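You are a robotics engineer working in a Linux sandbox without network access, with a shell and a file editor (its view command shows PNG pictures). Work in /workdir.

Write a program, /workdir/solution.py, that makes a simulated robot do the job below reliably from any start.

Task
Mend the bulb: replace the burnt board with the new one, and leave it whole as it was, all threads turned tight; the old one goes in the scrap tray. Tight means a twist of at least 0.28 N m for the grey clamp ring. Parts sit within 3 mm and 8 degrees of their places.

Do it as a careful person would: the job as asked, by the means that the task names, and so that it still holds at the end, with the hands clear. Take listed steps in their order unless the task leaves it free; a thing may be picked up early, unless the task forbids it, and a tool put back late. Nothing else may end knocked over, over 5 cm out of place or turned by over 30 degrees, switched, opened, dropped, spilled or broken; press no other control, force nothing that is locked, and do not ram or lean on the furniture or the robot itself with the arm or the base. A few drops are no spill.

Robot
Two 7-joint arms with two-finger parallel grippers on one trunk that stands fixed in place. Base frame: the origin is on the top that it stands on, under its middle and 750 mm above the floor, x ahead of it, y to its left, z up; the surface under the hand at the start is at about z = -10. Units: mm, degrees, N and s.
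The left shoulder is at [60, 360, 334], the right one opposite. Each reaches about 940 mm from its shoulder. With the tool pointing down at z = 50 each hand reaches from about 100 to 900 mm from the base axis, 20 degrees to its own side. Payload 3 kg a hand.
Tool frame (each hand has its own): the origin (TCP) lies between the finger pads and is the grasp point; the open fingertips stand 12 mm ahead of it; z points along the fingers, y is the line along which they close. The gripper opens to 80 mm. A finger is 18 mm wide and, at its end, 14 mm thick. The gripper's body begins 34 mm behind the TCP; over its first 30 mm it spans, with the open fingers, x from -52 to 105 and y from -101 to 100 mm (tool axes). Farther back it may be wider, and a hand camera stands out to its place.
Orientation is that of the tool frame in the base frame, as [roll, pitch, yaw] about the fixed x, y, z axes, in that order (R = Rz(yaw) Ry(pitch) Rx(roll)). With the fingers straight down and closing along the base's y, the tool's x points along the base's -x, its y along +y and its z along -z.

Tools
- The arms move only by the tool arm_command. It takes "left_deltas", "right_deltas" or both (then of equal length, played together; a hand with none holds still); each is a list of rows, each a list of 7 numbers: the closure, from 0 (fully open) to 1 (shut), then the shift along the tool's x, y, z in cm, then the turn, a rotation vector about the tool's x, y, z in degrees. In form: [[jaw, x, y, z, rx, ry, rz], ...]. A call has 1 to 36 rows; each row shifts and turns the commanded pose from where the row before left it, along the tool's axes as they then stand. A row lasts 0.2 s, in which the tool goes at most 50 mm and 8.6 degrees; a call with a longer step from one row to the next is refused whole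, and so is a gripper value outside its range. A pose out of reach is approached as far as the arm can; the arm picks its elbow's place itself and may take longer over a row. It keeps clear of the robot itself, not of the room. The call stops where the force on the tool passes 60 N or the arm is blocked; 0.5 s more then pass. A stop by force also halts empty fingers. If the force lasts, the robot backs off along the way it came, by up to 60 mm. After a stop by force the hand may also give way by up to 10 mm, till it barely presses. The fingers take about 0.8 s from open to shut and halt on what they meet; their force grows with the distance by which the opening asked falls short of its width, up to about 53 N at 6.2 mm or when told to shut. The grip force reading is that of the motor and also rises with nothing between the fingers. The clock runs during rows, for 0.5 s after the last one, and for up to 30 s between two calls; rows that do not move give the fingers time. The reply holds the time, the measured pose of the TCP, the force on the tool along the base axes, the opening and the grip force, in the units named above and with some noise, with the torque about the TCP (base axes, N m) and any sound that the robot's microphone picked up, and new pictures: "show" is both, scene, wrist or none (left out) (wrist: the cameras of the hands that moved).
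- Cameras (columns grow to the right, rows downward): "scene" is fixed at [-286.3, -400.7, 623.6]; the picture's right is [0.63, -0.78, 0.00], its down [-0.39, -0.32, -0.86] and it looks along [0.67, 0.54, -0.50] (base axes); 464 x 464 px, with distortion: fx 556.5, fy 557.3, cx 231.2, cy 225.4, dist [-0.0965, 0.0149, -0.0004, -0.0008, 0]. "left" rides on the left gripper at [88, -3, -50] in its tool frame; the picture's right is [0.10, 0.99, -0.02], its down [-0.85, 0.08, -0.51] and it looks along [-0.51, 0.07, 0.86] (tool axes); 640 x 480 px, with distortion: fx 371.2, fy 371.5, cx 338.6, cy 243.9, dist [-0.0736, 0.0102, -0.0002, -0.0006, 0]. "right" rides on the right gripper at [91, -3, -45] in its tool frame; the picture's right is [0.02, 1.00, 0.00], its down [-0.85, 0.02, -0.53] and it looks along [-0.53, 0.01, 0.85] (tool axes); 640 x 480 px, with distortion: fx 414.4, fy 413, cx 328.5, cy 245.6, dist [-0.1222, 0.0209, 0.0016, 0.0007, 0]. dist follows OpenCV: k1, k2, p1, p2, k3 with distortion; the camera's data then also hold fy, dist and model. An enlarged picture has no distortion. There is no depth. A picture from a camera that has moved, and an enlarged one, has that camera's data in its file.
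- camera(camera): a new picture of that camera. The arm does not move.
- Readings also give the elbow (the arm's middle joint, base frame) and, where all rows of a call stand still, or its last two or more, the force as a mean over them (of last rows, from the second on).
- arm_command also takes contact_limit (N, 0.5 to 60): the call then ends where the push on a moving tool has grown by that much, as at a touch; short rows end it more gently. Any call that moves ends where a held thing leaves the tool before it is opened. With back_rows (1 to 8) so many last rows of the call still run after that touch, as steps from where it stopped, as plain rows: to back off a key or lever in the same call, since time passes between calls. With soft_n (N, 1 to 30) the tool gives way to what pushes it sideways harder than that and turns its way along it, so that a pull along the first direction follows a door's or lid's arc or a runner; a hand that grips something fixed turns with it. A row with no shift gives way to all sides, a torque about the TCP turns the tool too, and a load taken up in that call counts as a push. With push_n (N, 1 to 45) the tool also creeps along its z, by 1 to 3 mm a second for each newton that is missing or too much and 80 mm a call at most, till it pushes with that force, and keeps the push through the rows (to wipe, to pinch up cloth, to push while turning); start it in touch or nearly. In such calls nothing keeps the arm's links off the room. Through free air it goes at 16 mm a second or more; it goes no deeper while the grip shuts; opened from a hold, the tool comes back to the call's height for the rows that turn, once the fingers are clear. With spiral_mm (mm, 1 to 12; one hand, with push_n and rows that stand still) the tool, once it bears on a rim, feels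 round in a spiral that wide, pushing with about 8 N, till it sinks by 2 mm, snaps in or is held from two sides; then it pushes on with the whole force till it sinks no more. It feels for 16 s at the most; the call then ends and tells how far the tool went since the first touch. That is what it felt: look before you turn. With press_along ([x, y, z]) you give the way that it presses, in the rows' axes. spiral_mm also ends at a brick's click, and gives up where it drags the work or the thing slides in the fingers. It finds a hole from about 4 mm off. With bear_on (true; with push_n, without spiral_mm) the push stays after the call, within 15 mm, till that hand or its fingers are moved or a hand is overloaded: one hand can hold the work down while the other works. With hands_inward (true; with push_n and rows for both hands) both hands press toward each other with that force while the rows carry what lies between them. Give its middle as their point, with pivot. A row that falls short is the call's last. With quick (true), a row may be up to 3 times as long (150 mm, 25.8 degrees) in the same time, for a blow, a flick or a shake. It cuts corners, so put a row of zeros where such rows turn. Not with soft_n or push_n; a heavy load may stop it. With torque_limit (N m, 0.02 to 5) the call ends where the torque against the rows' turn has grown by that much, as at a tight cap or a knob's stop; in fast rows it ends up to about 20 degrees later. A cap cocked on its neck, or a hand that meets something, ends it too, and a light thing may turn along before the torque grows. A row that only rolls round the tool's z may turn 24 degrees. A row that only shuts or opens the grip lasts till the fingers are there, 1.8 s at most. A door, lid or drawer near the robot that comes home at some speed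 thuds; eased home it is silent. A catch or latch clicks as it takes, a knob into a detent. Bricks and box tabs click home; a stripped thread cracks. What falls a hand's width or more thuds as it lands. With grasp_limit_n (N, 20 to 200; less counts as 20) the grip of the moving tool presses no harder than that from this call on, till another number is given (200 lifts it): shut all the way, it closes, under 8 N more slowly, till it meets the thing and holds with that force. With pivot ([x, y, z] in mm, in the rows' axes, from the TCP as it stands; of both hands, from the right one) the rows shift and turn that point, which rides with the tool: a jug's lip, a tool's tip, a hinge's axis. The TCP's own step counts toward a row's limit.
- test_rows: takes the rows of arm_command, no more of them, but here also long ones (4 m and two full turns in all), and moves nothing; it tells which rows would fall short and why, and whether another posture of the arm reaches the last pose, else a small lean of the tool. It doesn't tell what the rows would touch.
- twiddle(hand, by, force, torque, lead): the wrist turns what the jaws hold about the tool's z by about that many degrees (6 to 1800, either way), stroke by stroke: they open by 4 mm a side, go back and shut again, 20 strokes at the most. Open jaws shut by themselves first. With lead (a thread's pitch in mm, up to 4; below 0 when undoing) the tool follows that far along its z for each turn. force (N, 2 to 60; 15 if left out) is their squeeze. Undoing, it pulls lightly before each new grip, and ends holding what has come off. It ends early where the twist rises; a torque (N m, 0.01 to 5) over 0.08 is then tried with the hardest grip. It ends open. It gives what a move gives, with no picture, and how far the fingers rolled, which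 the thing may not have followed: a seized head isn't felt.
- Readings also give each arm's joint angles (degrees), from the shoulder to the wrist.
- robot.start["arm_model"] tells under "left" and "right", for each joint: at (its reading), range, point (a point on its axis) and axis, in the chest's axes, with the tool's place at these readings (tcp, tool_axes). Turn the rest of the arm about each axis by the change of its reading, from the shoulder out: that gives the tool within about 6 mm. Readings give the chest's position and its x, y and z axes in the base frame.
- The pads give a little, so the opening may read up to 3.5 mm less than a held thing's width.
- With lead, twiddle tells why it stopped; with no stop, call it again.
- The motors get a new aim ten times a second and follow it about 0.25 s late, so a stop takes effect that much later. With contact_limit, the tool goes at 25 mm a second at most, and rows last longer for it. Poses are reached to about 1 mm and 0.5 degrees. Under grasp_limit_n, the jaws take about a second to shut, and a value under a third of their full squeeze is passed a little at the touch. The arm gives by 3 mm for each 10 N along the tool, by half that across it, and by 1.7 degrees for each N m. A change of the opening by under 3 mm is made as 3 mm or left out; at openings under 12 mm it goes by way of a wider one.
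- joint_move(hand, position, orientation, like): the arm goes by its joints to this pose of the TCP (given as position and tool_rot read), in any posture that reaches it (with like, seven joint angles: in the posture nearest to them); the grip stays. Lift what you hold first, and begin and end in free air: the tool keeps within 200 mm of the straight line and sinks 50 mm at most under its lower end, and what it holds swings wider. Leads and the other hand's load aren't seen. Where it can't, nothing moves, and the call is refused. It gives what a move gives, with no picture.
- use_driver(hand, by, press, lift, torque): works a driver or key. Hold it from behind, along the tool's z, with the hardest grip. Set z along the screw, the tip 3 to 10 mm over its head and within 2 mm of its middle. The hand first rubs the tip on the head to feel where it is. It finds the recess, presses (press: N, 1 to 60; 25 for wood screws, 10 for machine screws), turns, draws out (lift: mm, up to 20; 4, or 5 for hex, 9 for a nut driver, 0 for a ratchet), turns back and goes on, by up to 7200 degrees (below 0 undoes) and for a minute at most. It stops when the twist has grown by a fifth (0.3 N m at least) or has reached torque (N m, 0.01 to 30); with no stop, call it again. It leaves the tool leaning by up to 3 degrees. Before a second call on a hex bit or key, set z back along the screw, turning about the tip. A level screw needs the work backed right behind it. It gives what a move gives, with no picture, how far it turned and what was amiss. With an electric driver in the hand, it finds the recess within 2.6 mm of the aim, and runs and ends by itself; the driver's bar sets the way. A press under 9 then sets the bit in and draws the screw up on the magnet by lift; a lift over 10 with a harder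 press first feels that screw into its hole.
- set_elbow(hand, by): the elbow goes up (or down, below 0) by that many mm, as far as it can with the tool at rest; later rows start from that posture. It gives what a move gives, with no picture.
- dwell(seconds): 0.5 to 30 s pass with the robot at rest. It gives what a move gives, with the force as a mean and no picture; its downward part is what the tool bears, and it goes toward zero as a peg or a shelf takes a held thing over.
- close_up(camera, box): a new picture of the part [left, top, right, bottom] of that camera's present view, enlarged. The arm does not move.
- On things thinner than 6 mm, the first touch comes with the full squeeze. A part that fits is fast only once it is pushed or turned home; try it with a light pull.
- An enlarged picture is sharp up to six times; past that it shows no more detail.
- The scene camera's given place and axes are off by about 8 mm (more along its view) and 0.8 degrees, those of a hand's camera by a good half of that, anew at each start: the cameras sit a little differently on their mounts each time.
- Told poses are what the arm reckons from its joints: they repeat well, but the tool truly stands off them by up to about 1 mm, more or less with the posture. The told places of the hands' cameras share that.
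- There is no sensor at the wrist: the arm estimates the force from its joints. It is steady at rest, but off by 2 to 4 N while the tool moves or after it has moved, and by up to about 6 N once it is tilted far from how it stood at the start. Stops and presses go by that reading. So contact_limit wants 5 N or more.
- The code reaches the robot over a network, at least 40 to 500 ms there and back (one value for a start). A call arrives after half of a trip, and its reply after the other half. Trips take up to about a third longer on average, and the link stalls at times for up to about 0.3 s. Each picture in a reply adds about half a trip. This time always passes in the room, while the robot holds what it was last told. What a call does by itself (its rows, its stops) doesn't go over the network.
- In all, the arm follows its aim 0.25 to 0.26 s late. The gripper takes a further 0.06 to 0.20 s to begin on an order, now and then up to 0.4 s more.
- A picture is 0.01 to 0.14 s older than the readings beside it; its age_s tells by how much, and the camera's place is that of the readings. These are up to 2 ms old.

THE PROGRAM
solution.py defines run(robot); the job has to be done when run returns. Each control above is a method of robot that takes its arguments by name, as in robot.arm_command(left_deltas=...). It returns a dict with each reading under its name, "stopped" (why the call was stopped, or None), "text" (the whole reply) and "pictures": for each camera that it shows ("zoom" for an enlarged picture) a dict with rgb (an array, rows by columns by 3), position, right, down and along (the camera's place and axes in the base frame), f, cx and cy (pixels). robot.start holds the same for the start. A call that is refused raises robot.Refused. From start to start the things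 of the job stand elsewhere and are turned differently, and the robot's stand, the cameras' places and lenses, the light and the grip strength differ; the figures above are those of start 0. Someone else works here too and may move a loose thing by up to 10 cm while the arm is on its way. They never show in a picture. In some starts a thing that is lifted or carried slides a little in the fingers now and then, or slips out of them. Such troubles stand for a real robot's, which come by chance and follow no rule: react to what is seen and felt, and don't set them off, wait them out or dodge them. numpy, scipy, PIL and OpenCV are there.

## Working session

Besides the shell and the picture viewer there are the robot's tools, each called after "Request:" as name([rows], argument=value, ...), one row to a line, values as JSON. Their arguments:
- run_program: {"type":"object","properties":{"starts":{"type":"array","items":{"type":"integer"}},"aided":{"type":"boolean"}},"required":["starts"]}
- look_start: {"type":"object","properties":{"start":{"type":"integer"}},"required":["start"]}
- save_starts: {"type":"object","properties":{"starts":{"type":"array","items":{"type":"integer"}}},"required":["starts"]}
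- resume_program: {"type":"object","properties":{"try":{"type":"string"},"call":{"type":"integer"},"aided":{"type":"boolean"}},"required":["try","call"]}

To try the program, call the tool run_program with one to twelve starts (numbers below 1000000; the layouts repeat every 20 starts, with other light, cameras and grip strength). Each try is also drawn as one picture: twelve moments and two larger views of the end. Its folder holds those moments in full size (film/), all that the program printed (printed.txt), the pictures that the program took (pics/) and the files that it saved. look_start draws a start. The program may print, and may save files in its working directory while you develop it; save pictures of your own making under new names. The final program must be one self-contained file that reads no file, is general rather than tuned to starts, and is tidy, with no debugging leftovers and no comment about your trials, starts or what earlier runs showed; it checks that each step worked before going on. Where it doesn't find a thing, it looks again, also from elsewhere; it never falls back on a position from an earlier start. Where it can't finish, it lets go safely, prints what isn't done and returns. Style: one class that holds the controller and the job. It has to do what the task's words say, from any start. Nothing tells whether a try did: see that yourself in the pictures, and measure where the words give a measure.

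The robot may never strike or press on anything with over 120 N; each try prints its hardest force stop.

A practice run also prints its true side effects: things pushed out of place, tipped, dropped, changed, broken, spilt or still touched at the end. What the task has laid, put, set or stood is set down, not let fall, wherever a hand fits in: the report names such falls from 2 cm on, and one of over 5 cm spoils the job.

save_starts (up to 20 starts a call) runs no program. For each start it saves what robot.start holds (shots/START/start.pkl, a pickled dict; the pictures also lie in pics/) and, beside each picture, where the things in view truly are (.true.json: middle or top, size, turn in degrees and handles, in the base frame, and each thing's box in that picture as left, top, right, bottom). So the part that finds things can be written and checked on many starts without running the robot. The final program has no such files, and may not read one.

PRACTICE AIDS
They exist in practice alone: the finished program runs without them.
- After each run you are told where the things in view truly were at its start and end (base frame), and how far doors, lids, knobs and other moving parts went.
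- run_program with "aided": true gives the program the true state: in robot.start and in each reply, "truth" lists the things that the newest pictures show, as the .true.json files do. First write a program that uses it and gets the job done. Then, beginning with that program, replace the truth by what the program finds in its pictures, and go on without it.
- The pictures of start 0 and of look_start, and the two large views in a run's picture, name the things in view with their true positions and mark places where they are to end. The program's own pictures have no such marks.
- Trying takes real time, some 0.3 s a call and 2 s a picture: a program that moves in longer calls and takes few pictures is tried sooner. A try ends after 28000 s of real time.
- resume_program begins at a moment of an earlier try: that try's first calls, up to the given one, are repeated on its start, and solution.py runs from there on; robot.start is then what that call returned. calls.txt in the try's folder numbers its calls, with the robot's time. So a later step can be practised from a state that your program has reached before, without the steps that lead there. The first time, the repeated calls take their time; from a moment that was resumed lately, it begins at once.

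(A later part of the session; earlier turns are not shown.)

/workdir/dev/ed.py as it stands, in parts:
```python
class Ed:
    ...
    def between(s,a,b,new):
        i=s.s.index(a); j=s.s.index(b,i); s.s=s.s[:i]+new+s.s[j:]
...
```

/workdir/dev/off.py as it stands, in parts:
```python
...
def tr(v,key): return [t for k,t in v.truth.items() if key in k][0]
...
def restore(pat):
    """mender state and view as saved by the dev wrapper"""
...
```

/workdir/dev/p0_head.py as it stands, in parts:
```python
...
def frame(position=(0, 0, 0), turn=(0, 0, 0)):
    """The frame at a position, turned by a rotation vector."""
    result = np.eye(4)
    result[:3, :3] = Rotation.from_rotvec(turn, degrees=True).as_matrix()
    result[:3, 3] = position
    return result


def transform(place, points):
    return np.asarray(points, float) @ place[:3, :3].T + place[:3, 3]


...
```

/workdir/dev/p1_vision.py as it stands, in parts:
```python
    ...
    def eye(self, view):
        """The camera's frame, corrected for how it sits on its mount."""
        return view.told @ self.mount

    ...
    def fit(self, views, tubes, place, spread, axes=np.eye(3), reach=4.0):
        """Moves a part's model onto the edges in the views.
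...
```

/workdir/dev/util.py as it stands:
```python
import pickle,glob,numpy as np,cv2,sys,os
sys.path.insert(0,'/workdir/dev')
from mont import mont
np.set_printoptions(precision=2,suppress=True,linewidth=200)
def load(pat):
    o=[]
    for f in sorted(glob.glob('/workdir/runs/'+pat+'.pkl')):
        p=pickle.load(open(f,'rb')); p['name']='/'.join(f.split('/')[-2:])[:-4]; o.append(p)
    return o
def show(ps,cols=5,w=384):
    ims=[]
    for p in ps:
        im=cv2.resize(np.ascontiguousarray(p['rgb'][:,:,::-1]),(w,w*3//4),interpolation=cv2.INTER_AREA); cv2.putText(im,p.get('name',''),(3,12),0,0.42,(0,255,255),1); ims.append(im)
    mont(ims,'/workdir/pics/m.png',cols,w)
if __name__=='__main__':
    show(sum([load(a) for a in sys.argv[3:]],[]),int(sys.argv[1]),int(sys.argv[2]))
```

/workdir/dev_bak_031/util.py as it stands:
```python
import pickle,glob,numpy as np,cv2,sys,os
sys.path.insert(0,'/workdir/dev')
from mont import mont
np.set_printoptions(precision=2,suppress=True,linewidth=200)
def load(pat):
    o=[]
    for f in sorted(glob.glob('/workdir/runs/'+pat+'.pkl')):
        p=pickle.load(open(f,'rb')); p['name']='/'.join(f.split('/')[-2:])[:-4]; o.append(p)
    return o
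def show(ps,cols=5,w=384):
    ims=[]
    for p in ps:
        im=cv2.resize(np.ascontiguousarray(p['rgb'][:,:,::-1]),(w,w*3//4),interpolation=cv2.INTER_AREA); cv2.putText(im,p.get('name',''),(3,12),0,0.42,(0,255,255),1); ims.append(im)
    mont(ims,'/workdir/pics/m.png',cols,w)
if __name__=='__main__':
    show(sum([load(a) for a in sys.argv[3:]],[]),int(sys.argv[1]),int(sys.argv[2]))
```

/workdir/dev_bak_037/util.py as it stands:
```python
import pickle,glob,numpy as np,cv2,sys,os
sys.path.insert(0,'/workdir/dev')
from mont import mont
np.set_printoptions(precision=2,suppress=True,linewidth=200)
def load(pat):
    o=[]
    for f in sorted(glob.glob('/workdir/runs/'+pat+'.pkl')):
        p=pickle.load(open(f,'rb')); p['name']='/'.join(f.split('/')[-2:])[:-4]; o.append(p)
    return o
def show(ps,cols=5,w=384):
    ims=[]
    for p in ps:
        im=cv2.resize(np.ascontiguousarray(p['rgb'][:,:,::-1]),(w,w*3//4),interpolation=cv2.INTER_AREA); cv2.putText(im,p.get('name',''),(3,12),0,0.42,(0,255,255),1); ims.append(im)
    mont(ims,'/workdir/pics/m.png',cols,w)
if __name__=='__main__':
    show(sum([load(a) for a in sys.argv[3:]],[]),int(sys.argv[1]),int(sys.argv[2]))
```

```bash
cd /workdir/dev && cat p2_find.py; cat wrap.py
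```

```text
    # ------------------------------------------------------------------ finding things

    @staticmethod
    def peaks(score, least, count):
        """The indices of the highest separate peaks of a score over the map."""
        found = np.argwhere((score == ndimage.maximum_filter(score, 11)) & (score > least))
        return sorted(map(tuple, found), key=lambda cell: -score[cell])[:count]

    def find_bulb(self, views):
        """A white dome over a blue vice: sets the bulb's frame and size, the table's height and the plate's frame."""
        white, blue = self.share(views, "white", self.layer(105)), self.share(views, "blue", self.layer(32))
        score = (cv2.blur(white, (7, 7)) - cv2.blur(white, (25, 25))) * cv2.blur(blue, (13, 13))
        fits = []
        for cell, size in product(self.peaks(score, 0.01, 3), (0.9, 0.95, 1.0, 1.05, 1.1)):
            guess = frame(self.layer(FLANGE_HEIGHT * size)[cell])
            place, growth, support = self.fit(views, np.multiply(HEAD, size), guess, [8, 8, 8, 0, 0, 0, 0.05], reach=6)
            fits.append((support, size * growth, place))
        support, self.size, self.bulb = max(fits, key=lambda fit: fit[0], default=(0, 1.0, None))
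        if support < 0.55:
            return False
        self.table = self.bulb[2, 3] - FLANGE_HEIGHT * self.size
        rim = np.clip(circle(100, 10, np.arange(0, 360, 4)), [-64, -44, 0], [64, 44, 10]) * self.size
        plates = [frame([*self.bulb[:2, 3], self.table], [0, 0, yaw]) for yaw in range(0, 180, 2)]
        self.plate = min(plates, key=lambda plate: self.share(views, "green", transform(plate, rim)).sum())
        return True

    def find_tray(self, views):
        """The red tray: sets its frame and its half length and width."""
        labels, count = ndimage.label(self.share(views, "red", self.layer(20)) > 0.6)
        for label in range(1, count + 1):
            cells = self.layer(0)[labels == label][:, :2].astype(np.float32)
            middle, sides, yaw = cv2.minAreaRect(cells)
            if 60 < min(sides) and 85 < max(sides) < 170 and len(cells) * CELL ** 2 > 0.8 * np.prod(sides):
                self.tray = frame([*middle, self.table], [0, 0, yaw])
                self.tray_half = np.array(sides) / 2 + 1
                return True
        return False

    def find_leaflet(self, views):
        """The leaning leaflet: sets its half width and its frame, at the middle of its foot with x into its face."""
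        points, most = self.feature_points(views), 60
        points = points[abs(points[:, 2] - self.table - 160) < 140]
        for yaw in range(-30, 31) if len(points) > most else ():
            face = frame([0, 0, self.table], [0, 0, yaw]) @ frame(turn=[0, LEAFLET_LEAN, 0])
            depths, sides, _ = transform(inv(face), points).T
            depth = np.median(depths)
            sides = sides[abs(depths - depth) < 3]
            if len(sides) > most:
                most, ends = len(sides), np.percentile(sides, [1, 99])
                self.leaflet = face @ frame([depth, ends.mean(), depth * np.tan(np.radians(LEAFLET_LEAN))])
                self.leaflet_half = np.ptp(ends) / 2 + 20

    def sightings(self, part, views):
        """Places where something of a part's colour and size lies."""
        heights = np.arange(5, 200, 10)
        points = np.stack([self.layer(height) for height in heights], 2)
        share = ndimage.grey_closing(self.share(views, part.colour, points) ** 2, (7, 7, 1))
        share[(self.own_room(self.layer(0)) < 5)[..., None] | (self.job_room(points, part) < 1)] = 0
        span, rise = 2 * int(part.radius * 0.8 / CELL) + 1, int(part.radius / 5) + 1
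        inner = ndimage.uniform_filter(share, (span, span, 1))
        around = ndimage.uniform_filter(share, (2 * span + 3, 2 * span + 3, 1))
        score = inner * (inner - np.maximum(around, np.roll(inner, -rise, 2)))
        aside = norm(points[..., :2] - self.bulb[:2, 3], axis=-1)
        score[(heights > np.where(aside < 60, 130, 30)) | (aside < 35) & (heights < 75)] = 0
        score[ndimage.binary_erosion(self.solid[:, :, 16], iterations=3)] = 0
        score *= (score > 0.02) * np.exp(-norm(points[..., :2] - part.last_seen[:2], axis=-1) / 600)
        anywhere = self.peaks(score, 0, 7 + 2 * self.retries)
        on_bare_table = self.peaks(score * ~self.solid[:, :, :1], 0, 4 + self.retries)
        return [points[cell] for cell in dict.fromkeys(anywhere + on_bare_table)]

    def recognise(self, part, views, centre):
        """How a part lies near a point, on whichever face, and how well that fits the views."""
        views = sorted((view for view in views if self.sample(view, centre)[0]),
                       key=lambda view: norm(view.told[:3, 3] - centre))[:5]
        if len(views) < 2:
            return frame(centre), 0.0
        cube = centre + np.moveaxis(np.mgrid[-28:29, -28:29, -28:29], 0, -1) * 2.5
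        room = np.minimum(self.job_room(cube, part), cube[..., 2] - self.table)
        hull = ndimage.gaussian_filter(self.share(views, part.colour, cube) ** 2 * (room > -3), 0.8)
        floor = max((cube[28, 28, :, 2] - room[28, 28])[abs(room[28, 28]) < 1.5], default=self.table)
        tilts = [(tilt, yaw) for tilt in range(0, 181, 15)
                 for yaw in np.linspace(0, 360, 1 + int(23 * np.sin(np.radians(tilt))), endpoint=False)]
        turns = Rotation.from_rotvec([circle(tilt, 0, yaw) for tilt, yaw in tilts], degrees=True)
        skins = np.einsum("nij,pj->npi", turns.as_matrix(), part.skin - part.middle)
        guesses = [frame([*centre[:2] + shift, floor]) for shift in product((-7, 0, 7), repeat=2)]
        for resting in (True, False):
            middles = np.outer(self.table - centre[2] - skins[..., 2].min(1), [0, 0, resting])
            moves = np.r_[np.zeros((1, 3)), np.eye(3), -np.eye(3)] * [1, 1, not resting]
            for step in (16, 8, 8, 4, 4, 4, 2, 2, 2, 1, 1):
                options = middles[:, None] + step * moves
                cells = np.moveaxis(options[:, :, None] + skins[:, None], -1, 0) / 2.5 + 28
                cover = ndimage.map_coordinates(hull, cells, order=1).mean(-1)
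                middles = options[np.arange(len(tilts)), cover.argmax(1)]
            guesses += [frame(centre + middles[i], turns[i].as_rotvec(degrees=True)) @ frame(-part.middle)
                        for i in {0, len(tilts) - 1, *np.argsort(-cover.max(1))[:6]}]
        best = max((self.judge(part, views, guess) for guess in guesses), key=lambda verdict: verdict[2])
        flips = [best[0], best[0] @ frame(2 * part.middle, [180, 0, 0])]
        return max([best] + [self.judge(part, views, guess) for guess in flips], key=lambda verdict: verdict[2])[:2]

    def judge(self, part, views, guess):
        """Fits a part from a guess; gives its place, its likeness, and that weighted by the edges explained."""
        place, _, support = self.fit(views, part.tubes, guess, [5, 5, 3, 6, 6, 6, 0], reach=3)
        skin = transform(place, part.skin)
        hover = min(skin[:, 2].min() - self.table, self.job_room(skin, part).min())
        likeness = support * self.cover(part, views, place) ** 0.5 * np.interp(hover, [-6, -4, 6, 10], [0, 1, 1, 0.7])
        offsets, contrasts = np.concatenate([self.edges(view, part.tubes, place, 0.5) for view in views]).T[6:]
        return place, likeness, likeness ** 2 * np.minimum(contrasts[abs(offsets) < 0.6], 0.6).sum()

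    def cover(self, part, views, place):
        """The share of a part so placed that shows its colour."""
        skin = transform(place, part.middle + 0.92 * (part.skin - part.middle))
        seen = np.concatenate([self.sample(view, skin, self.masks(view)[part.colour]) for view in views], 1)
        return seen.all(0).sum() / max(seen[0].sum(), 20)

    def yellow_spots(self, view, place, radius):
        """The rays to small yellow things near a frame, and where they cross its x-y plane."""
        eye = self.eye(view)
        yellow = (view.log[..., :2] + [0, 0.25]).min(-1) - view.log[..., 2]
        disc = circle(np.arange(6, 18.1, 0.5)[:, None], 0, np.arange(0, 360, 3))
        visible, tones = self.sample(view, transform(place, disc), yellow)
        plain, peak = np.percentile(tones[visible], [50, 99.5]) if visible.any() else (0, 1)
        least = np.clip(plain, -0.1, 0.25) + np.clip(0.45 * (peak - plain), 0.15, 0.55)
        _, _, stats, pixels = cv2.connectedComponentsWithStats((yellow > least).astype(np.uint8))
        rays = self.rays(view, np.nan_to_num(pixels)) @ eye[:3, :3].T
        depths = (place[:3, 3] - eye[:3, 3]) @ place[:3, 2] / (rays @ place[:3, 2])
        areas = stats[:, cv2.CC_STAT_AREA] * (depths / view.lens[0, 0]) ** 2 * (rays @ eye[:3, 2]) ** 3
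        spots = transform(inv(place), eye[:3, 3] + rays * depths[:, None])[:, :2]
        keep = (areas > 2.5) & (areas < 25) & (norm(spots, axis=1) < radius)
        return rays[keep], spots[keep]

    def fit_leds(self, view, guess, spread, axes=np.eye(3)):
        """The new board's place from its ring of LEDs, with x through its holes; None if not there."""
        leds = circle(LED_RADIUS, 2.0, np.arange(15, 360, 30)) * self.size
        rays, spots = self.yellow_spots(view, guess @ frame([0, 0, leds[0, 2]]), 32)
        spots, pattern = spots @ [1, 1j], leds[:, :2] @ [1, 1j]
        best, place = 3.0, None
        for (a, b), other in product(combinations(spots, 2), pattern[[2, 3, 4, -2, -3, -4]]):
            turn = (b - a) / (other - pattern[0])
            middle = a - turn * pattern[0]
            merit = np.exp(-abs(middle + turn * pattern[:, None] - spots).min(1) ** 2 / 2).sum()
            if merit > best and abs(abs(turn) - 1) < 0.15:
                best, place = merit, guess @ frame([middle.real, middle.imag, 0], [0, 0, np.angle(turn, deg=True)])
        if place is None:
            return None

        def placed(change):
            change = (change * spread).reshape(2, 3) @ axes.T
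            return frame(place[:3, 3] + change[0], change[1]) @ frame(-place[:3, 3]) @ place

        def misses(change):
            lines = transform(placed(change), leds) - self.eye(view)[:3, 3]
            return np.cross(lines[:, None], rays)

        change = np.zeros(6)
        for tolerance in (3.0, 1.2, 0.5):
            pairs = norm(misses(change), axis=-1) < tolerance
            if pairs.sum() < 4:
                return None
            change = least_squares(lambda x: np.r_[misses(x)[pairs].ravel() / 0.1, x], change, loss="soft_l1").x
        options = [placed(change) @ frame(turn=[0, 0, spin]) for spin in range(0, 180, 30)]
        return max(options, key=lambda option: self.chip_match(view, option) + 8 * abs(option[:3, 0] @ guess[:3, 0]))

    def chip_match(self, view, place):
        """How well a board so placed has its black chips and its holes where the view shows them."""
        x, y = np.mgrid[-13:13.1:0.5, -13:13.1:0.5].reshape(2, -1)
        chips, holes = (abs(x) < 2.7) & (abs(abs(y) - 10) < 1.7), np.hypot(abs(x) - PIN_RADIUS, y) < 1.8
        points = np.c_[x, y, 1.5 + chips] * self.size
        eye = transform(inv(place), self.eye(view)[:3, 3])
        sight = points[:, None] + unit(eye - points)[:, None] * np.arange(40)[:, None]
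        visible, level = self.sample(view, transform(place, points), view.log[..., 0])
        visible &= tube_distance(self.new.tubes[1:], sight).min(1) > 0.6
        if not visible.any():
            return 0.0
        dark = np.clip((np.percentile(level[visible], 70) - level - 0.5) * 3, -1, 1)
        return dark[visible & chips].sum() + np.maximum(dark[visible & holes], 0).sum()

    def find_pins(self, views):
        """The frame of the board's seat, with x through the two pins; None if they are not seen."""
        level = self.bulb @ frame([0, 0, (SEAT_HEIGHT + 4) * self.size])
        sights, first = [], None
        for view in views:
            rays, spots = self.yellow_spots(view, level, (PIN_RADIUS + 4) * self.size)
            if len(spots) == 2:
                first = spots[0] if first is None else first
                sights.append((self.eye(view)[:3, 3], rays[np.argsort(spots @ first)]))
        if len(sights) < 2:
            return None
        pins = []
        for side in (0, 1):
            across = [(np.eye(3) - np.outer(rays[side], rays[side]), eye) for eye, rays in sights]
            pins.append(np.linalg.solve(sum(a for a, _ in across), sum(a @ eye for a, eye in across)))
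        line, middle = pins[1] - pins[0], np.mean(pins, 0)
        if abs(norm(line) - 2 * PIN_RADIUS * self.size) > 2:
            return None
        return frame([*middle[:2], self.bulb[2, 3] + SEAT_HEIGHT * self.size],
                     [0, 0, np.degrees(np.arctan2(line[1], line[0]))])

    # ------------------------------------------------------------------ the room

    def carve(self, views):
        """Marks as empty all space through which the views show the table; the rest may be solid."""
        for view in views:
            cells = np.argwhere(~self.empty)
            points = cells * CELL + [*MAP_CORNER, self.table + CELL]
            self.empty[tuple(cells.T)] = np.all(self.sample(view, points, self.masks(view)["table"]), 0)
        standing = np.logical_and.accumulate(~self.empty, 2)
        self.solid = ndimage.maximum_filter(standing, (15, 15, 1)) & ~self.empty

    def chart(self):
        """Takes the robot and the things of the job out of the map; works out the distance to the rest."""
        cells = self.layer(0)
        ahead, aside = cells[..., 0], abs(cells[..., 1])
        self.empty[(ahead < 90) | (ahead < 185) & (aside > 220)] = True
        self.empty[norm(cells[..., :2] - self.bulb[:2, 3], axis=-1) < 88 * self.size] = True
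        self.empty[(abs(transform(inv(self.tray), cells)[..., :2]) < self.tray_half + 18).all(-1), :24] = True
        if self.leaflet is not None:
            depths, sides, _ = np.moveaxis(transform(inv(self.leaflet), cells), -1, 0)
            self.empty[(depths > -15) & (abs(sides) < self.leaflet_half)] = True
        if self.new.place is not None:
            self.empty[norm(cells[..., :2] - self.new.place[:2, 3], axis=-1) < 36, :16] = True
        self.carve([])
        # A rod too thin to be seen may stand up from the top of a thing.
        tops = self.solid.sum(2)
        tops *= (tops == ndimage.maximum_filter(tops, 11)) & (tops >= 11)
        self.solid |= np.arange(self.solid.shape[2]) < 2 * ndimage.maximum_filter(tops, 5)[..., None]
        self.distances = ndimage.distance_transform_edt(~self.solid, CELL).astype(np.float32)



# ---- development wrapper
import pickle as _pk, time as _tm, contextlib as _cl, traceback as _tb, sys as _sys
np.set_printoptions(precision=1, suppress=True, linewidth=200)
_FAULTS=[('remove_dome',8),('remove_ring',15),('scrap_old_board',25),('fit_new_board',20),('fit_new_board',-22),('fit_ring',-45),('fit_dome',-40),('scrap_old_board',70),('remove_dome',60),('fit_new_board',-4)]
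class _Spy:
    def __init__(s, robot): s.r=robot; s.start=robot.start; s.Refused=robot.Refused; s.T={}; s.n=0; s.m=None; k=int(__import__('re').findall(r'start(\d+)',__import__('os').getcwd()+'start0')[0]); s.fault=_FAULTS[(k-1000)//20%10] if 1000<=k<2000 else None; s.upd(robot.start)
    def upd(s, r):
        for t in r.get('truth') or []:
            if 'centre' in t: s.T[t['name']]=t
    def __getattr__(s, name):
        def call(**kw):
            if name=='arm_command' and s.fault and s.m.held is not None and s.m.step==s.fault[0] and s.m.lifted is not None:
                rows=kw['right_deltas']; T=hand_frame(s.m.aim)
                for j,row in enumerate(rows):
                    n=int(norm(row[1:4])*2)+1
                    for i in range(1,n+1):
                        part=[row[0]]+[x*i/n for x in row[1:]]; P=T@frame(np.multiply(part[1:4],10),part[4:])
                        d=norm(P[:2,3]-s.m.lifted[:2]) if s.fault[1]>=0 else -norm(P[:2,3]-s.m.bulb[:2,3])
                        if d>=s.fault[1]:
                            s.fault=None; print('FAULT at',P[:3,3]); call(right_deltas=rows[:j]+[part]); call(right_deltas=[[max(1-(s.m.held_width+14)/80,0),0,0,0,0,0,0]])
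                            return dict(call(right_deltas=[[1,0,0,0,0,0,0]]),stopped='the held thing left the tool')
                    T=P
            try: r=getattr(s.r,name)(**kw)
            except s.Refused as x: s.n+=1; print('REFUSED',name,x); raise
            s.n+=1; s.upd(r); h=s.m.hand
            if name=='arm_command':
                known=('clock','left_','right_','chest','pictures','right joints','left joints')
                print(f"   #{s.n} t{r['clock']} n{len(kw[h+'_deltas'])}",r[h+'_position'],r[h+'_tool_rot'],'F',r[h+'_contact_force'],'Mz',r[h+'_moment'][2],'w',r[h+'_grip_width'],r[h+'_grip_force'],'q',[int(a) for a in r[h+'_joint angles']],*[k[:7]+str(v) for k,v in kw.items() if 'delt' not in k],*[t[:170] for t in r['text'].split('\n') if not t.startswith(known)])
            elif name in('set_elbow','joint_move'): print(f'   #{s.n}',name,kw.get('by'),s.m.reply[kw['hand']+'_elbow'],'->',r[kw['hand']+'_elbow'],r[kw['hand']+'_position'],r[kw['hand']+'_grip_width'],r[kw['hand']+'_grip_force'],'q',[int(a) for a in r[kw['hand']+'_joint angles']],r['clock']-s.m.reply['clock'],r['stopped'])
            elif name=='test_rows' and 'every row' not in r['text']: print(f'   #{s.n} test',r['text'][:200].replace('\n',' '))
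            return r
        return call
def _pl(P): return None if P is None else f'{P[:3,3]} ax{np.degrees(P[:3,2])} yaw{heading(P[:3,0]):.1f}'
class Dev(BulbMender):
    k=0; lifted=None; step=None
    def lift_off(s,part):
        s.lifted=None; BulbMender.lift_off(s,part); s.lifted=s.aim[:3].copy()
    def true(s,part):
        for k,t in s.robot.T.items():
            if part.name in k: return f"TRUE {t['centre'][:2]} {t['foot_top_z']} tilt{t['tilt']} yaw{t['yaw']}"
        return ''
    def make_view(s,p,pose,width):
        s.k+=1; f=_sys._getframe(2); tag=f.f_code.co_name
        if tag=='look_around': tag=f.f_back.f_code.co_name
        q=dict(p,truth=dict(s.robot.T),pose=pose,width=width,call=s.robot.n,state={k:getattr(s,k) for k in('mount','table','size','bulb','seat','tray','tray_half','leaflet','leaflet_half','plate','white','table_tone','in_hand')},held=s.held and s.held.name,places={x.name:x.place for x in(s.dome,s.ring,s.old,s.new) if x})
        _pk.dump(q,open(f"{s.k:03d}_{tag}{'' if 'dist' in p else '_z'}.pkl",'wb')); return BulbMender.make_view(s,p,pose,width)
    def attempt(s,step):
        s.step=step.__name__; print('STEP',step.__name__,'call',s.robot.n); r=BulbMender.attempt(s,step)
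        if step.__name__ in('survey','measure_ring','measure_pins') and r: print('BULB',_pl(s.bulb),'size %.3f table %.1f'%(s.size,s.table),'seat',_pl(s.seat),'mount',s.mount[:3,3],s.true(s.dome) if step.__name__=='survey' else '')
        return r
    def confirm(s,part):
        b=part.place; r=BulbMender.confirm(s,part); print('CONFIRM',s.k,part.name,_pl(part.place),'was',b[:3,3],'sup %.2f'%s.sup,s.true(part)); return r
    def fit(s,*a,**k):
        r=BulbMender.fit(s,*a,**k); s.sup=max(r[2],s.sup if getattr(s,'supk',0)==s.k else 0); s.supk=s.k; return r
    def inspect_held(s):
        b=s.in_hand; r=BulbMender.inspect_held(s); print('HELD',s.k,s.held.name,r,_pl(s.in_hand),'was',_pl(b),'world',_pl(hand_frame(s.measured())@s.in_hand),'sup %.2f'%s.sup,s.true(s.held)); return r
    def recognise(s,part,views,c):
        r=BulbMender.recognise(s,part,views,c); print('far' if _sys._getframe(1).f_code.co_name!='search' else 'NEAR','RECOGNISE',s.k,part.name,c,_pl(r[0]),'q %.2f'%r[1],s.true(part)); return r
    def approach(s,poses,merits,lift=0):
        t=_tm.time(); n=np.isfinite(merits).sum()
        try: p=BulbMender.approach(s,poses,merits,lift)
        except RuntimeError: print('APPROACH failed',n,'of',len(poses),_sys._getframe(1).f_code.co_name); raise
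        print('APPROACH',_sys._getframe(1).f_code.co_name,p,f'{n}/{len(poses)} clear %.0f slack %.0f'%(s.clearance(s.aim[None],s.width())[0],s.slack(p[None])[0])); return p
    def search_route(s,ends,margin):
        t=_tm.process_time(); r=BulbMender.search_route(s,ends,margin); print('SEARCH',ends[0],ends[1],margin,r and len(r),'%.1fs'%(_tm.process_time()-t)); return r
    def lower(s,pose):
        r=BulbMender.lower(s,pose); print('LOWER %.1f'%r); return r
    def tighten_ring(s,*a):
        r=BulbMender.tighten_ring(s,*a); print('TWIST %.2f'%r); return r
def run(robot):
    t=_tm.time()
    with open('log.txt','w',buffering=1) as f, _cl.redirect_stdout(f):
        spy=_Spy(robot); spy.m=Dev(spy)
        try: spy.m.mend()
        except Exception: print('CRASH',_tb.format_exc()[-900:].replace('\n','|'))
    L=[l[:900 if l.startswith('CRASH') else 110].strip() for l in open('log.txt') if l.startswith(('Mishap','Not done','The bulb','CRASH','While'))]
    L=[l[:50] if l.startswith('Not') else 'OK' if l.startswith('The bulb') else l.replace('Mishap: ','') for l in L]; L=[l+(' x%d'%L.count(l))*(L.count(l)>1) for l in dict.fromkeys(L)]
    print(' / '.join(L[:5]+L[5:][-1:]),'real %d s'%(_tm.time()-t)); open('cwd.txt','w').write(__import__('os').getcwd())
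```

```bash
cd /workdir/dev && cat > t22.py <<'EOF'
from off import *
from multiprocessing import Pool
def fit_held(self, view, width, mode):
    part, axes = self.held, view.tool[:3,:3]
    squash = max(1 - width / part.grip_width, 0)
    tool = view.tool @ np.diag([1 + mode['sx']*squash, 1 - squash, 1, 1])
    if mode['first'] is not None:
        place, g, support = self.fit([view], part.tubes, tool @ self.in_hand, mode['first'], axes, 2.5)
        if support > mode['thr']: return view.tool @ inv(tool) @ place, support, 0
    else: support=0
    s0=support
    grip = frame([0, 0, part.grip_height])
    tubes = part.tubes - np.multiply([0, 0, 1, 1, 0], part.grip_height)
    guesses = [tool @ frame([0, 0, sink], [0, swing, 0]) @ self.in_hand @ grip for sink, swing in product((0, 4, 8), (0, -7, 7, -14, 14))]
    fits = [self.fit([view], tubes, guess, mode['gen'], axes, 2.5) for guess in guesses]
    place, _, support = max(fits, key=lambda fit: fit[2] + 0.06 * (fit is fits[0]))
    return view.tool @ inv(tool) @ place @ inv(grip), s0, 1
MODES=[dict(sx=0.25,first=None,gen=[0.3,1,3,0.3,3,3,0]),
       dict(sx=0.25,first=[0.1,1,1,0.1,0.1,0,0.01],thr=0.88,gen=[0.3,1,3,0.3,3,3,0]),
       dict(sx=0.25,first=[0.1,1,1,0.1,0.1,0,0.02],thr=0.88,gen=[0.3,1,3,0.3,3,3,0.003])]
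def job(f):
    run,name=f.split('/')[-2:]
    h=pickle.load(open(f,'rb'))['held']
    if h!='dome': return
    m,view=restore(run+'/'+name[:-4])[0]; I=m.in_hand; res=[]
    for mode in MODES:
        out=[]; rng=np.random.default_rng(len(f)+int(name[:3]))
        for d in (np.eye(4),frame([0,0,-rng.uniform(0,8)],[0,rng.uniform(-12,12),0])):
            m.in_hand=d@I; P,s,k=fit_held(m,view,view.p['width'],mode)
            P=inv(view.tool)@P; out.append([*(P-I)[:3,3],*np.degrees(P-I)[:1,2],s,k])
        res.append(out)
    return res,run
if __name__=='__main__':
    R=[o for o in Pool(2).map(job,sorted(glob.glob('/workdir/runs/03[5-8]*/*inspect_held*'))) if o]; np.set_printoptions(precision=2,suppress=True)
    for i,mode in enumerate(MODES):
        A=np.array([o[i] for o,r in R]); print(mode,len(A)); print(np.median(A,0)); print(np.percentile(abs(A),90,axis=0)); print(np.sort(A[:,0,4])[:8]); print([(r,np.round(o[i],1).tolist()) for o,r in R if abs(np.array(o[i]))[:,0].max()>1.2])
EOF
time python3 t22.py
```

```text
{'sx': 0.25, 'first': None, 'gen': [0.3, 1, 3, 0.3, 3, 3, 0]} 43
[[-0.05  0.17 -0.41  0.02  0.    1.  ]
 [ 0.13  0.18 -0.53 -0.52  0.    1.  ]]
[[1.26 0.73 1.11 2.46 0.   1.  ]
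 [1.83 0.75 1.28 3.89 0.   1.  ]]
[0. 0. 0. 0. 0. 0. 0. 0.]
[('035_start58', [[5.6, -1.0, -1.0, -12.1, 0.0, 1.0], [5.9, -0.9, -0.6, -13.8, 0.0, 1.0]]), ('035_start58', [[1.4, -0.5, 0.0, -2.9, 0.0, 1.0], [1.9, -0.5, -0.1, -4.1, 0.0, 1.0]]), ('035_start58', [[-7.6, 1.3, -2.7, 13.3, 0.0, 1.0], [-7.5, 1.4, -4.0, 15.7, 0.0, 1.0]]), ('036_start64', [[2.5, -1.0, -1.0, -5.2, 0.0, 1.0], [3.7, -0.6, -1.3, -7.5, 0.0, 1.0]]), ('037_start1054', [[1.1, 0.1, -0.5, -2.2, 0.0, 1.0], [1.4, 0.1, -0.6, -3.0, 0.0, 1.0]]), ('037_start1113', [[1.3, 0.2, -0.8, -2.5, 0.0, 1.0], [1.4, 0.2, -0.9, -2.7, 0.0, 1.0]]), ('038_start73', [[1.2, -0.1, -0.4, -2.4, 0.0, 1.0], [1.4, -0.1, -0.5, -2.9, 0.0, 1.0]]), ('038_start79', [[-1.0, 0.1, 0.1, 1.2, 0.0, 1.0], [5.5, -1.5, -2.0, -12.3, 0.0, 1.0]])]
{'sx': 0.25, 'first': [0.1, 1, 1, 0.1, 0.1, 0, 0.01], 'thr': 0.88, 'gen': [0.3, 1, 3, 0.3, 3, 3, 0]} 43
[[-0.    0.19 -0.43 -0.    0.97  0.  ]
 [ 1.93  0.16 -0.61 -4.1   0.79  1.  ]]
[[0.8  0.75 1.11 1.65 1.   1.  ]
 [2.49 0.75 1.33 4.87 1.   1.  ]]
[0.51 0.57 0.71 0.74 0.8  0.81 0.83 0.89]
[('035_start57', [[-0.0, 0.2, -0.4, -0.0, 1.0, 0.0], [2.1, 0.2, -0.7, -4.9, 1.0, 0.0]]), ('035_start58', [[5.6, -1.0, -1.0, -12.1, 0.7, 1.0], [5.9, -0.9, -0.6, -13.8, 0.5, 1.0]]), ('035_start58', [[1.4, -0.5, 0.0, -2.9, 0.7, 1.0], [1.9, -0.5, -0.1, -4.1, 0.0, 1.0]]), ('035_start58', [[-7.6, 1.3, -2.7, 13.3, 0.5, 1.0], [-7.5, 1.4, -4.0, 15.7, 0.4, 1.0]]), ('035_start59', [[-0.0, -0.1, -0.5, -0.0, 0.9, 0.0], [2.2, -0.1, -0.8, -4.9, 0.9, 0.0]]), ('036_start61', [[-0.0, 0.2, -0.4, -0.0, 1.0, 0.0], [2.3, 0.2, -0.5, -4.9, 1.0, 0.0]]), ('036_start62', [[-0.0, -0.0, -0.4, -0.0, 1.0, 0.0], [2.2, -0.0, -0.6, -4.9, 1.0, 0.0]]), ('036_start64', [[2.5, -1.0, -1.0, -5.2, 0.6, 1.0], [3.7, -0.6, -1.3, -7.5, 0.0, 1.0]]), ('036_start65', [[-0.0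, 0.1, 0.4, 0.0, 1.0, 0.0], [2.2, 0.1, 0.1, -4.9, 1.0, 0.0]]), ('037_start1054', [[0.0, 0.2, -0.4, -0.0, 1.0, 0.0], [1.4, 0.1, -0.6, -3.0, 0.0, 1.0]]), ('037_start1113', [[0.0, 0.2, -0.8, -0.0, 1.0, 0.0], [1.4, 0.2, -0.9, -2.7, 0.5, 1.0]]), ('037_start67', [[0.0, 0.0, 0.5, 0.0, 1.0, 0.0], [2.5, -0.0, -0.3, -4.9, 1.0, 0.0]]), ('037_start68', [[-0.0, 0.2, -0.8, -0.0, 0.9, 0.0], [2.5, 0.1, -0.9, -4.9, 0.9, 0.0]]), ('037_start70', [[-0.0, 0.1, -0.5, -0.0, 1.0, 0.0], [2.5, 0.0, -1.3, -4.9, 1.0, 0.0]]), ('037_start72', [[-0.0, 0.2, -1.0, -0.0, 1.0, 0.0], [2.2, 0.3, -1.3, -4.9, 1.0, 0.0]]), ('038_start71', [[0.0, 0.4, 0.4, 0.0, 1.0, 0.0], [2.3, 0.3, -0.1, -4.9, 1.0, 0.0]]), ('038_start73', [[0.0, -0.1, -0.5, -0.0, 1.0, 0.0], [2.3, -0.0, -0.5, -4.9, 1.0, 0.0]]), ('038_start74', [[-0.0, 0.5, -0.4, -0.0, 1.0, 0.0], [2.2, 0.5, -0.7, -4.9, 1.0, 0.0]]), ('038_start76', [[0.0, 0.2, 0.1, -0.0, 0.9, 0.0], [2.1, 0.3, -0.4, -4.3, 1.0, 0.0]]), ('038_start77', [[-0.0, 0.0, -1.3, -0.0, 1.0, 0.0], [2.2, -0.1, -1.4, -4.9, 1.0, 0.0]]), ('038_start79', [[-0.0, 0.1, -0.6, -0.0, 0.9, 0.0], [5.5, -1.5, -2.0, -12.3, 0.5, 1.0]]), ('038_start80', [[0.0, 0.4, 0.3, 0.0, 0.9, 0.0], [2.3, 0.2, -0.2, -4.9, 0.9, 0.0]]), ('038_start81', [[-0.0, 0.2, -0.7, -0.0, 1.0, 0.0], [2.2, 0.2, -1.3, -4.9, 1.0, 0.0]]), ('038_start82', [[-0.0, 0.0, -0.4, -0.0, 1.0, 0.0], [2.3, 0.1, -0.4, -4.9, 1.0, 0.0]]), ('038_start83', [[-0.0, 0.3, -0.6, -0.0, 1.0, 0.0], [2.1, 0.2, -0.9, -4.9, 1.0, 0.0]])]
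{'sx': 0.25, 'first': [0.1, 1, 1, 0.1, 0.1, 0, 0.02], 'thr': 0.88, 'gen': [0.3, 1, 3, 0.3, 3, 3, 0.003]} 43
[[-0.    0.18 -0.43 -0.    0.97  0.  ]
 [ 2.14  0.15 -0.62 -4.35  0.92  0.  ]]
[[0.8  0.75 1.12 1.59 1.   1.  ]
 [2.5  0.71 1.32 4.86 1.   1.  ]]
[0.57 0.57 0.71 0.73 0.78 0.82 0.86 0.88]
[('035_start1086', [[-0.0, 0.3, -0.2, -0.0, 1.0, 0.0], [3.6, 0.2, -0.6, -7.3, 1.0, 0.0]]), ('035_start56', [[0.0, 0.8, 0.0, 0.0, 0.9, 0.0], [2.1, 0.7, -1.1, -4.3, 0.9, 0.0]]), ('035_start57', [[-0.0, 0.2, -0.4, -0.0, 1.0, 0.0], [2.1, 0.2, -0.6, -4.9, 1.0, 0.0]]), ('035_start58', [[5.6, -0.9, -1.0, -12.1, 0.7, 1.0], [5.9, -0.9, -0.6, -13.8, 0.6, 1.0]]), ('035_start58', [[1.4, -0.5, -0.0, -2.7, 0.7, 1.0], [1.9, -0.5, -0.1, -4.1, 0.0, 1.0]]), ('035_start58', [[-7.7, 1.3, -2.8, 13.5, 0.6, 1.0], [-7.6, 1.4, -4.0, 15.8, 0.7, 1.0]]), ('035_start59', [[-0.0, -0.1, -0.5, -0.0, 0.9, 0.0], [2.3, -0.1, -0.7, -4.9, 1.0, 0.0]]), ('036_start61', [[-0.0, 0.2, -0.4, -0.0, 1.0, 0.0], [2.3, 0.1, -0.4, -4.9, 0.9, 0.0]]), ('036_start62', [[-0.0, -0.0, -0.4, -0.0, 1.0, 0.0], [2.3, -0.1, -0.4, -4.9, 1.0, 0.0]]), ('036_start64', [[2.5, -1.0, -1.0, -5.2, 0.6, 1.0], [3.9, -1.1, -0.9, -8.2, 0.0, 1.0]]), ('036_start65', [[0.0, 0.1, 0.4, 0.0, 1.0, 0.0], [2.2, 0.1, 0.1, -4.9, 1.0, 0.0]]), ('037_start1054', [[-0.0, 0.2, -0.5, -0.0, 1.0, 0.0], [1.4, 0.1, -0.6, -3.0, 0.0, 1.0]]), ('037_start1113', [[-0.0, 0.2, -0.8, -0.0, 1.0, 0.0], [1.3, 0.2, -1.0, -2.6, 0.5, 1.0]]), ('037_start67', [[0.0, 0.0, 0.5, 0.0, 1.0, 0.0], [2.5, -0.0, -0.2, -4.9, 1.0, 0.0]]), ('037_start68', [[-0.0, 0.2, -0.8, -0.0, 0.9, 0.0], [2.5, 0.1, -0.8, -4.9, 0.9, 0.0]]), ('037_start69', [[-0.0, 0.5, -0.2, -0.0, 0.9, 0.0], [2.4, 0.5, -0.5, -4.9, 0.9, 0.0]]), ('037_start70', [[-0.0, 0.1, -0.5, -0.0, 1.0, 0.0], [2.5, 0.0, -1.3, -4.9, 1.0, 0.0]]), ('037_start72',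 [[-0.0, 0.2, -1.0, -0.0, 1.0, 0.0], [2.2, 0.3, -1.2, -4.9, 1.0, 0.0]]), ('038_start71', [[0.0, 0.4, 0.3, 0.0, 1.0, 0.0], [2.3, 0.3, -0.0, -4.9, 1.0, 0.0]]), ('038_start73', [[-0.0, -0.1, -0.5, -0.0, 1.0, 0.0], [2.3, -0.0, -0.5, -4.9, 1.0, 0.0]]), ('038_start74', [[-0.0, 0.5, -0.4, -0.0, 1.0, 0.0], [2.2, 0.5, -0.7, -4.9, 1.0, 0.0]]), ('038_start76', [[0.0, 0.2, 0.1, -0.0, 0.9, 0.0], [2.1, 0.3, -0.5, -4.3, 0.9, 0.0]]), ('038_start77', [[-0.0, 0.0, -1.3, -0.0, 1.0, 0.0], [2.2, -0.1, -1.3, -4.9, 1.0, 0.0]]), ('038_start80', [[0.0, 0.4, 0.3, 0.0, 0.9, 0.0], [2.3, 0.1, -0.0, -4.9, 1.0, 0.0]]), ('038_start81', [[-0.0, 0.2, -0.7, -0.0, 1.0, 0.0], [2.2, 0.3, -1.3, -4.9, 1.0, 0.0]]), ('038_start82', [[-0.0, 0.0, -0.4, -0.0, 1.0, 0.0], [2.3, 0.1, -0.4, -4.9, 1.0, 0.0]]), ('038_start83', [[-0.0, 0.3, -0.6, -0.0, 1.0, 0.0], [2.2, 0.2, -0.8, -4.9, 1.0, 0.0]])]
real	0m20.761s
user	0m36.869s
sys	0m1.136s
```

```bash
cd /workdir/dev && cat > t22.py <<'EOF'
from off import *
from multiprocessing import Pool
def fit_held(self, view, width, mode):
    part, axes = self.held, view.tool[:3,:3]
    squash = max(1 - width / part.grip_width, 0)
    tool = view.tool @ np.diag([1 + mode['sx']*squash, 1 - squash, 1, 1])
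    grip = frame([0, 0, part.grip_height])
    tubes = part.tubes - np.multiply([0, 0, 1, 1, 0], part.grip_height)
    guesses = [tool @ frame([0, 0, sink], [0, swing, 0]) @ self.in_hand @ grip for sink, swing in product((0, 4, 8), (0, -7, 7, -14, 14))]
    fits = [self.fit([view], tubes, guesses[0], mode['first'], axes, 2.5)]+[self.fit([view], tubes, guess, mode['gen'], axes, 2.5) for guess in guesses]
    k=np.argmax([f[2]+mode['bonus']*(i==0)+0.06*(i==1) for i,f in enumerate(fits)]); place=fits[k][0]
    return view.tool @ inv(tool) @ place @ inv(grip), fits[0][2], k>0
G=[0.3,1,3,0.3,3,3,0]
MODES=[dict(sx=0.25,first=[0,1,3,0,0,0,g],bonus=b,gen=G) for g,b in((0.002,.1),(0.003,.1),(0.004,.1),(0.003,.15))]
def job(f):
    run,name=f.split('/')[-2:]
    h=pickle.load(open(f,'rb'))['held']
    if h!='dome': return
    m,view=restore(run+'/'+name[:-4])[0]; I=m.in_hand; res=[]
    for mode in MODES:
        out=[]; rng=np.random.default_rng(abs(hash(run))%1000+int(name[:3]))
        for d in (np.eye(4),frame([0,0,-rng.uniform(0,3)],[0,rng.uniform(-8,8),0])):
            m.in_hand=d@I; P,s,k=fit_held(m,view,view.p['width'],mode)
            P=inv(view.tool)@P; out.append([*(P-I)[:3,3],*np.degrees(P-I)[:1,2],s,k])
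        res.append(out)
    return res,run
if __name__=='__main__':
    R=[o for o in Pool(2).map(job,sorted(glob.glob('/workdir/runs/03[5-8]*/*inspect_held*'))) if o and 'start58' not in o[1]]; np.set_printoptions(precision=1,suppress=True,linewidth=250)
    for i,mode in enumerate(MODES):
        A=np.array([o[i] for o,r in R]); print(mode,len(A)); print(np.sort(abs(A[:,0,0]))[-14:]); print(np.sort(abs(A[:,1,0]))[-14:])
EOF
time python3 t22.py; python3 util.py 4 400 '036_start64/*inspect_held*' '037_start1054/*inspect_held*'
```

```text
{'sx': 0.25, 'first': [0, 1, 3, 0, 0, 0, 0.002], 'bonus': 0.1, 'gen': [0.3, 1, 3, 0.3, 3, 3, 0]} 40
[0.  0.  0.  0.  0.  0.  0.  0.  0.  0.  0.  0.  0.2 2.5]
[0.7 0.7 0.7 0.8 0.8 0.9 0.9 1.  1.  1.1 1.2 1.6 1.6 2.3]
{'sx': 0.25, 'first': [0, 1, 3, 0, 0, 0, 0.003], 'bonus': 0.1, 'gen': [0.3, 1, 3, 0.3, 3, 3, 0]} 40
[0.  0.  0.  0.  0.  0.  0.  0.  0.  0.  0.  0.  0.2 2.5]
[0.7 0.7 0.7 0.8 0.9 0.9 1.  1.  1.1 1.2 1.6 1.6 2.3 2.3]
{'sx': 0.25, 'first': [0, 1, 3, 0, 0, 0, 0.004], 'bonus': 0.1, 'gen': [0.3, 1, 3, 0.3, 3, 3, 0]} 40
[0.  0.  0.  0.  0.  0.  0.  0.  0.  0.  0.  0.  0.2 2.5]
[0.7 0.8 0.8 0.9 0.9 1.  1.  1.1 1.2 1.3 1.6 1.6 2.  2.3]
{'sx': 0.25, 'first': [0, 1, 3, 0, 0, 0, 0.003], 'bonus': 0.15, 'gen': [0.3, 1, 3, 0.3, 3, 3, 0]} 40
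[0. 0. 0. 0. 0. 0. 0. 0. 0. 0. 0. 0. 0. 0.]
[0.8 0.8 0.9 0.9 1.  1.  1.1 1.2 1.3 1.6 1.6 2.  2.2 2.3]
real	0m43.452s
user	1m18.301s
sys	0m1.097s
```

View /workdir/pics/m.png

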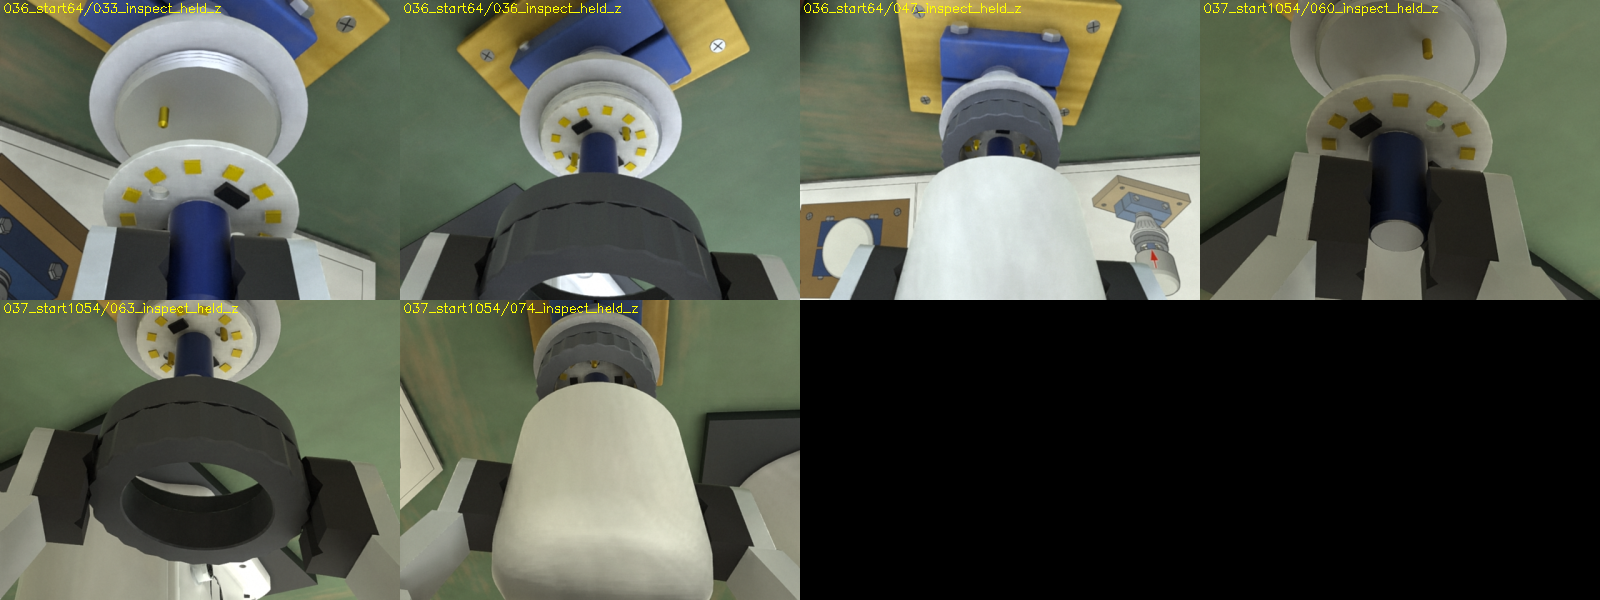

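```bash
cd /workdir/dev && python3 - <<'EOF'
from ed import Ed
with Ed('p4_job.py') as e:
    e.between('''        part, tool, spread = self.held, view.tool, [3, 1, 3, 0.3, 3, 3, 0]''','''        return view.tool @ inv(tool) @ place @ inv(grip) if support > 0.6 else None''','''        part, soft = self.held, self.held is self.dome
        squash = soft * max(1 - width / part.grip_width, 0)
        tool, grip = view.tool @ np.diag([1 + squash / 4, 1 - squash, 1, 1]), frame([0, 0, part.grip_height])
        tubes = part.tubes - np.multiply([0, 0, 1, 1, 0], part.grip_height)
        guesses = [(sink, swing, [0.3 if soft else 3, 1, 3, 0.3, 3, 3, 0], 0.06 * (sink == swing == 0))
                   for sink, swing in product((0, 4, 8), (0, -7, 7, -14, 14))]
        # The dome gives in the grip, which can look like a small swing; so a swing has to show clearly.
        guesses += [(0, 0, [0, 1, 3, 0, 0, 0, 0.003], 0.15)] * soft
        fits = []
        for sink, swing, spread, credit in guesses:
            guess = tool @ frame([0, 0, sink], [0, swing, 0]) @ self.in_hand @ grip
            place, _, support = self.fit([view], tubes, guess, spread, view.tool[:3, :3], 2.5)
            fits.append((support + credit, support, place))
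        _, support, place = max(fits, key=lambda fit: fit[0])
''')
EOF
sed -n 48,72p p4_job.py; cat ed.py
```

```text
    def fit_held(self, view, width):
        """The held part's place from its outline; it may have sunk or swung between the pads. None if not seen."""
        part, soft = self.held, self.held is self.dome
        squash = soft * max(1 - width / part.grip_width, 0)
        tool, grip = view.tool @ np.diag([1 + squash / 4, 1 - squash, 1, 1]), frame([0, 0, part.grip_height])
        tubes = part.tubes - np.multiply([0, 0, 1, 1, 0], part.grip_height)
        guesses = [(sink, swing, [0.3 if soft else 3, 1, 3, 0.3, 3, 3, 0], 0.06 * (sink == swing == 0))
                   for sink, swing in product((0, 4, 8), (0, -7, 7, -14, 14))]
        # The dome gives in the grip, which can look like a small swing; so a swing has to show clearly.
        guesses += [(0, 0, [0, 1, 3, 0, 0, 0, 0.003], 0.15)] * soft
        fits = []
        for sink, swing, spread, credit in guesses:
            guess = tool @ frame([0, 0, sink], [0, swing, 0]) @ self.in_hand @ grip
            place, _, support = self.fit([view], tubes, guess, spread, view.tool[:3, :3], 2.5)
            fits.append((support + credit, support, place))
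        _, support, place = max(fits, key=lambda fit: fit[0])
        return view.tool @ inv(tool) @ place @ inv(grip) if support > 0.6 else None

    # ------------------------------------------------------------------ handling parts

    def off_axis(self, part):
        return norm(transform(self.locate(part), part.middle)[:2] - self.bulb[:2, 3])

    def on_bulb(self, part, height, tolerance):
class Ed:
    def __init__(s,f): s.f='/workdir/dev/'+f; s.s=open(s.f).read()
    def __enter__(s): return s
    def __exit__(s,t,*a):
        if t is None: open(s.f,'w').write(s.s)
    def rep(s,a,b):
        assert s.s.count(a)==1,(s.s.count(a),a); s.s=s.s.replace(a,b)
    def between(s,a,b,new):
        i=s.s.index(a); j=s.s.index(b,i); s.s=s.s[:i]+new+s.s[j:]
    def method(s,name,new):
        import re
        i=s.s.index(f'    def {name}('); m=re.search(r'\n(    def |    @|    # ---|\ndef )',s.s[i+5:]); j=i+5+m.start()+1 if m else len(s.s)
        s.s=s.s[:i]+(new.strip('\n')+'\n\n' if new else '')+s.s[j:]
```

```bash
cd /workdir/dev && cat > t23.py <<'EOF'
from off import *
from multiprocessing import Pool
def job(f):
    run,name=f.split('/')[-2:]
    h=pickle.load(open(f,'rb'))['held']
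    if h!='dome': return
    m,view=restore(run+'/'+name[:-4])[0]; I=m.in_hand; P=m.fit_held(view,view.p['width'])
    if P is None: return
    try: D=np.array(tr(view,'dome')['centre'][:2]); Rg=np.array(tr(view,'ring')['centre'][:2])
    except IndexError: return
    b=Rg-m.bulb[:2,3]; A=view.tool[:2,:2]
    e1=(D-transform(P,m.dome.middle)[:2]-b)@A; e0=(D-transform(view.tool@I,m.dome.middle)[:2]-b)@A
    return run,np.r_[e1,e0]
if __name__=='__main__':
    R=[o for o in Pool(2).map(job,sorted(glob.glob('/workdir/runs/03[5-8]*/*inspect_held*'))) if o]; np.set_printoptions(precision=2,suppress=True,linewidth=200)
    A=np.array([o for r,o in R if '58' not in r]); print(len(A),np.sqrt((A**2).mean(0)),abs(A).max(0),A.mean(0)); print([(r,o) for r,o in R if abs(o).max()>.8])
EOF
python3 t23.py
```

```text
39 [0.69 0.5  0.69 0.52] [1.75 1.18 1.74 1.14] [ 0.35 -0.09  0.35  0.13]
[('035_start1198', array([0.14, 0.57, 0.15, 1.02])), ('035_start56', array([0.2 , 0.28, 0.2 , 1.06])), ('035_start58', array([-0.5 ,  0.82,  0.33, -0.02])), ('035_start58', array([-0.91,  1.15, -0.62,  0.68])), ('035_start58', array([2.13, 0.41, 1.34, 1.72])), ('036_start1035', array([ 1.04, -0.77,  1.04,  0.18])), ('036_start1198', array([-1.11,  0.46, -0.95,  0.34])), ('036_start61', array([ 1.38, -0.67,  1.39, -0.47])), ('036_start63', array([ 1.75, -0.3 ,  1.74, -0.14])), ('037_start1054', array([-0.66,  0.93, -0.66,  1.14])), ('037_start69', array([0.64, 0.33, 0.65, 0.83])), ('037_start78', array([0.57, 0.86, 0.58, 0.84])), ('038_start71', array([ 0.38, -1.18,  0.37, -0.76])), ('038_start76', array([ 1.28, -0.76,  1.28, -0.55])), ('038_start80', array([0.98, 0.74, 0.98, 1.11])), ('038_start81', array([ 1.4 , -0.36,  1.41, -0.13])), ('038_start84', array([ 0.36, -1.  ,  0.36, -0.83]))]
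```

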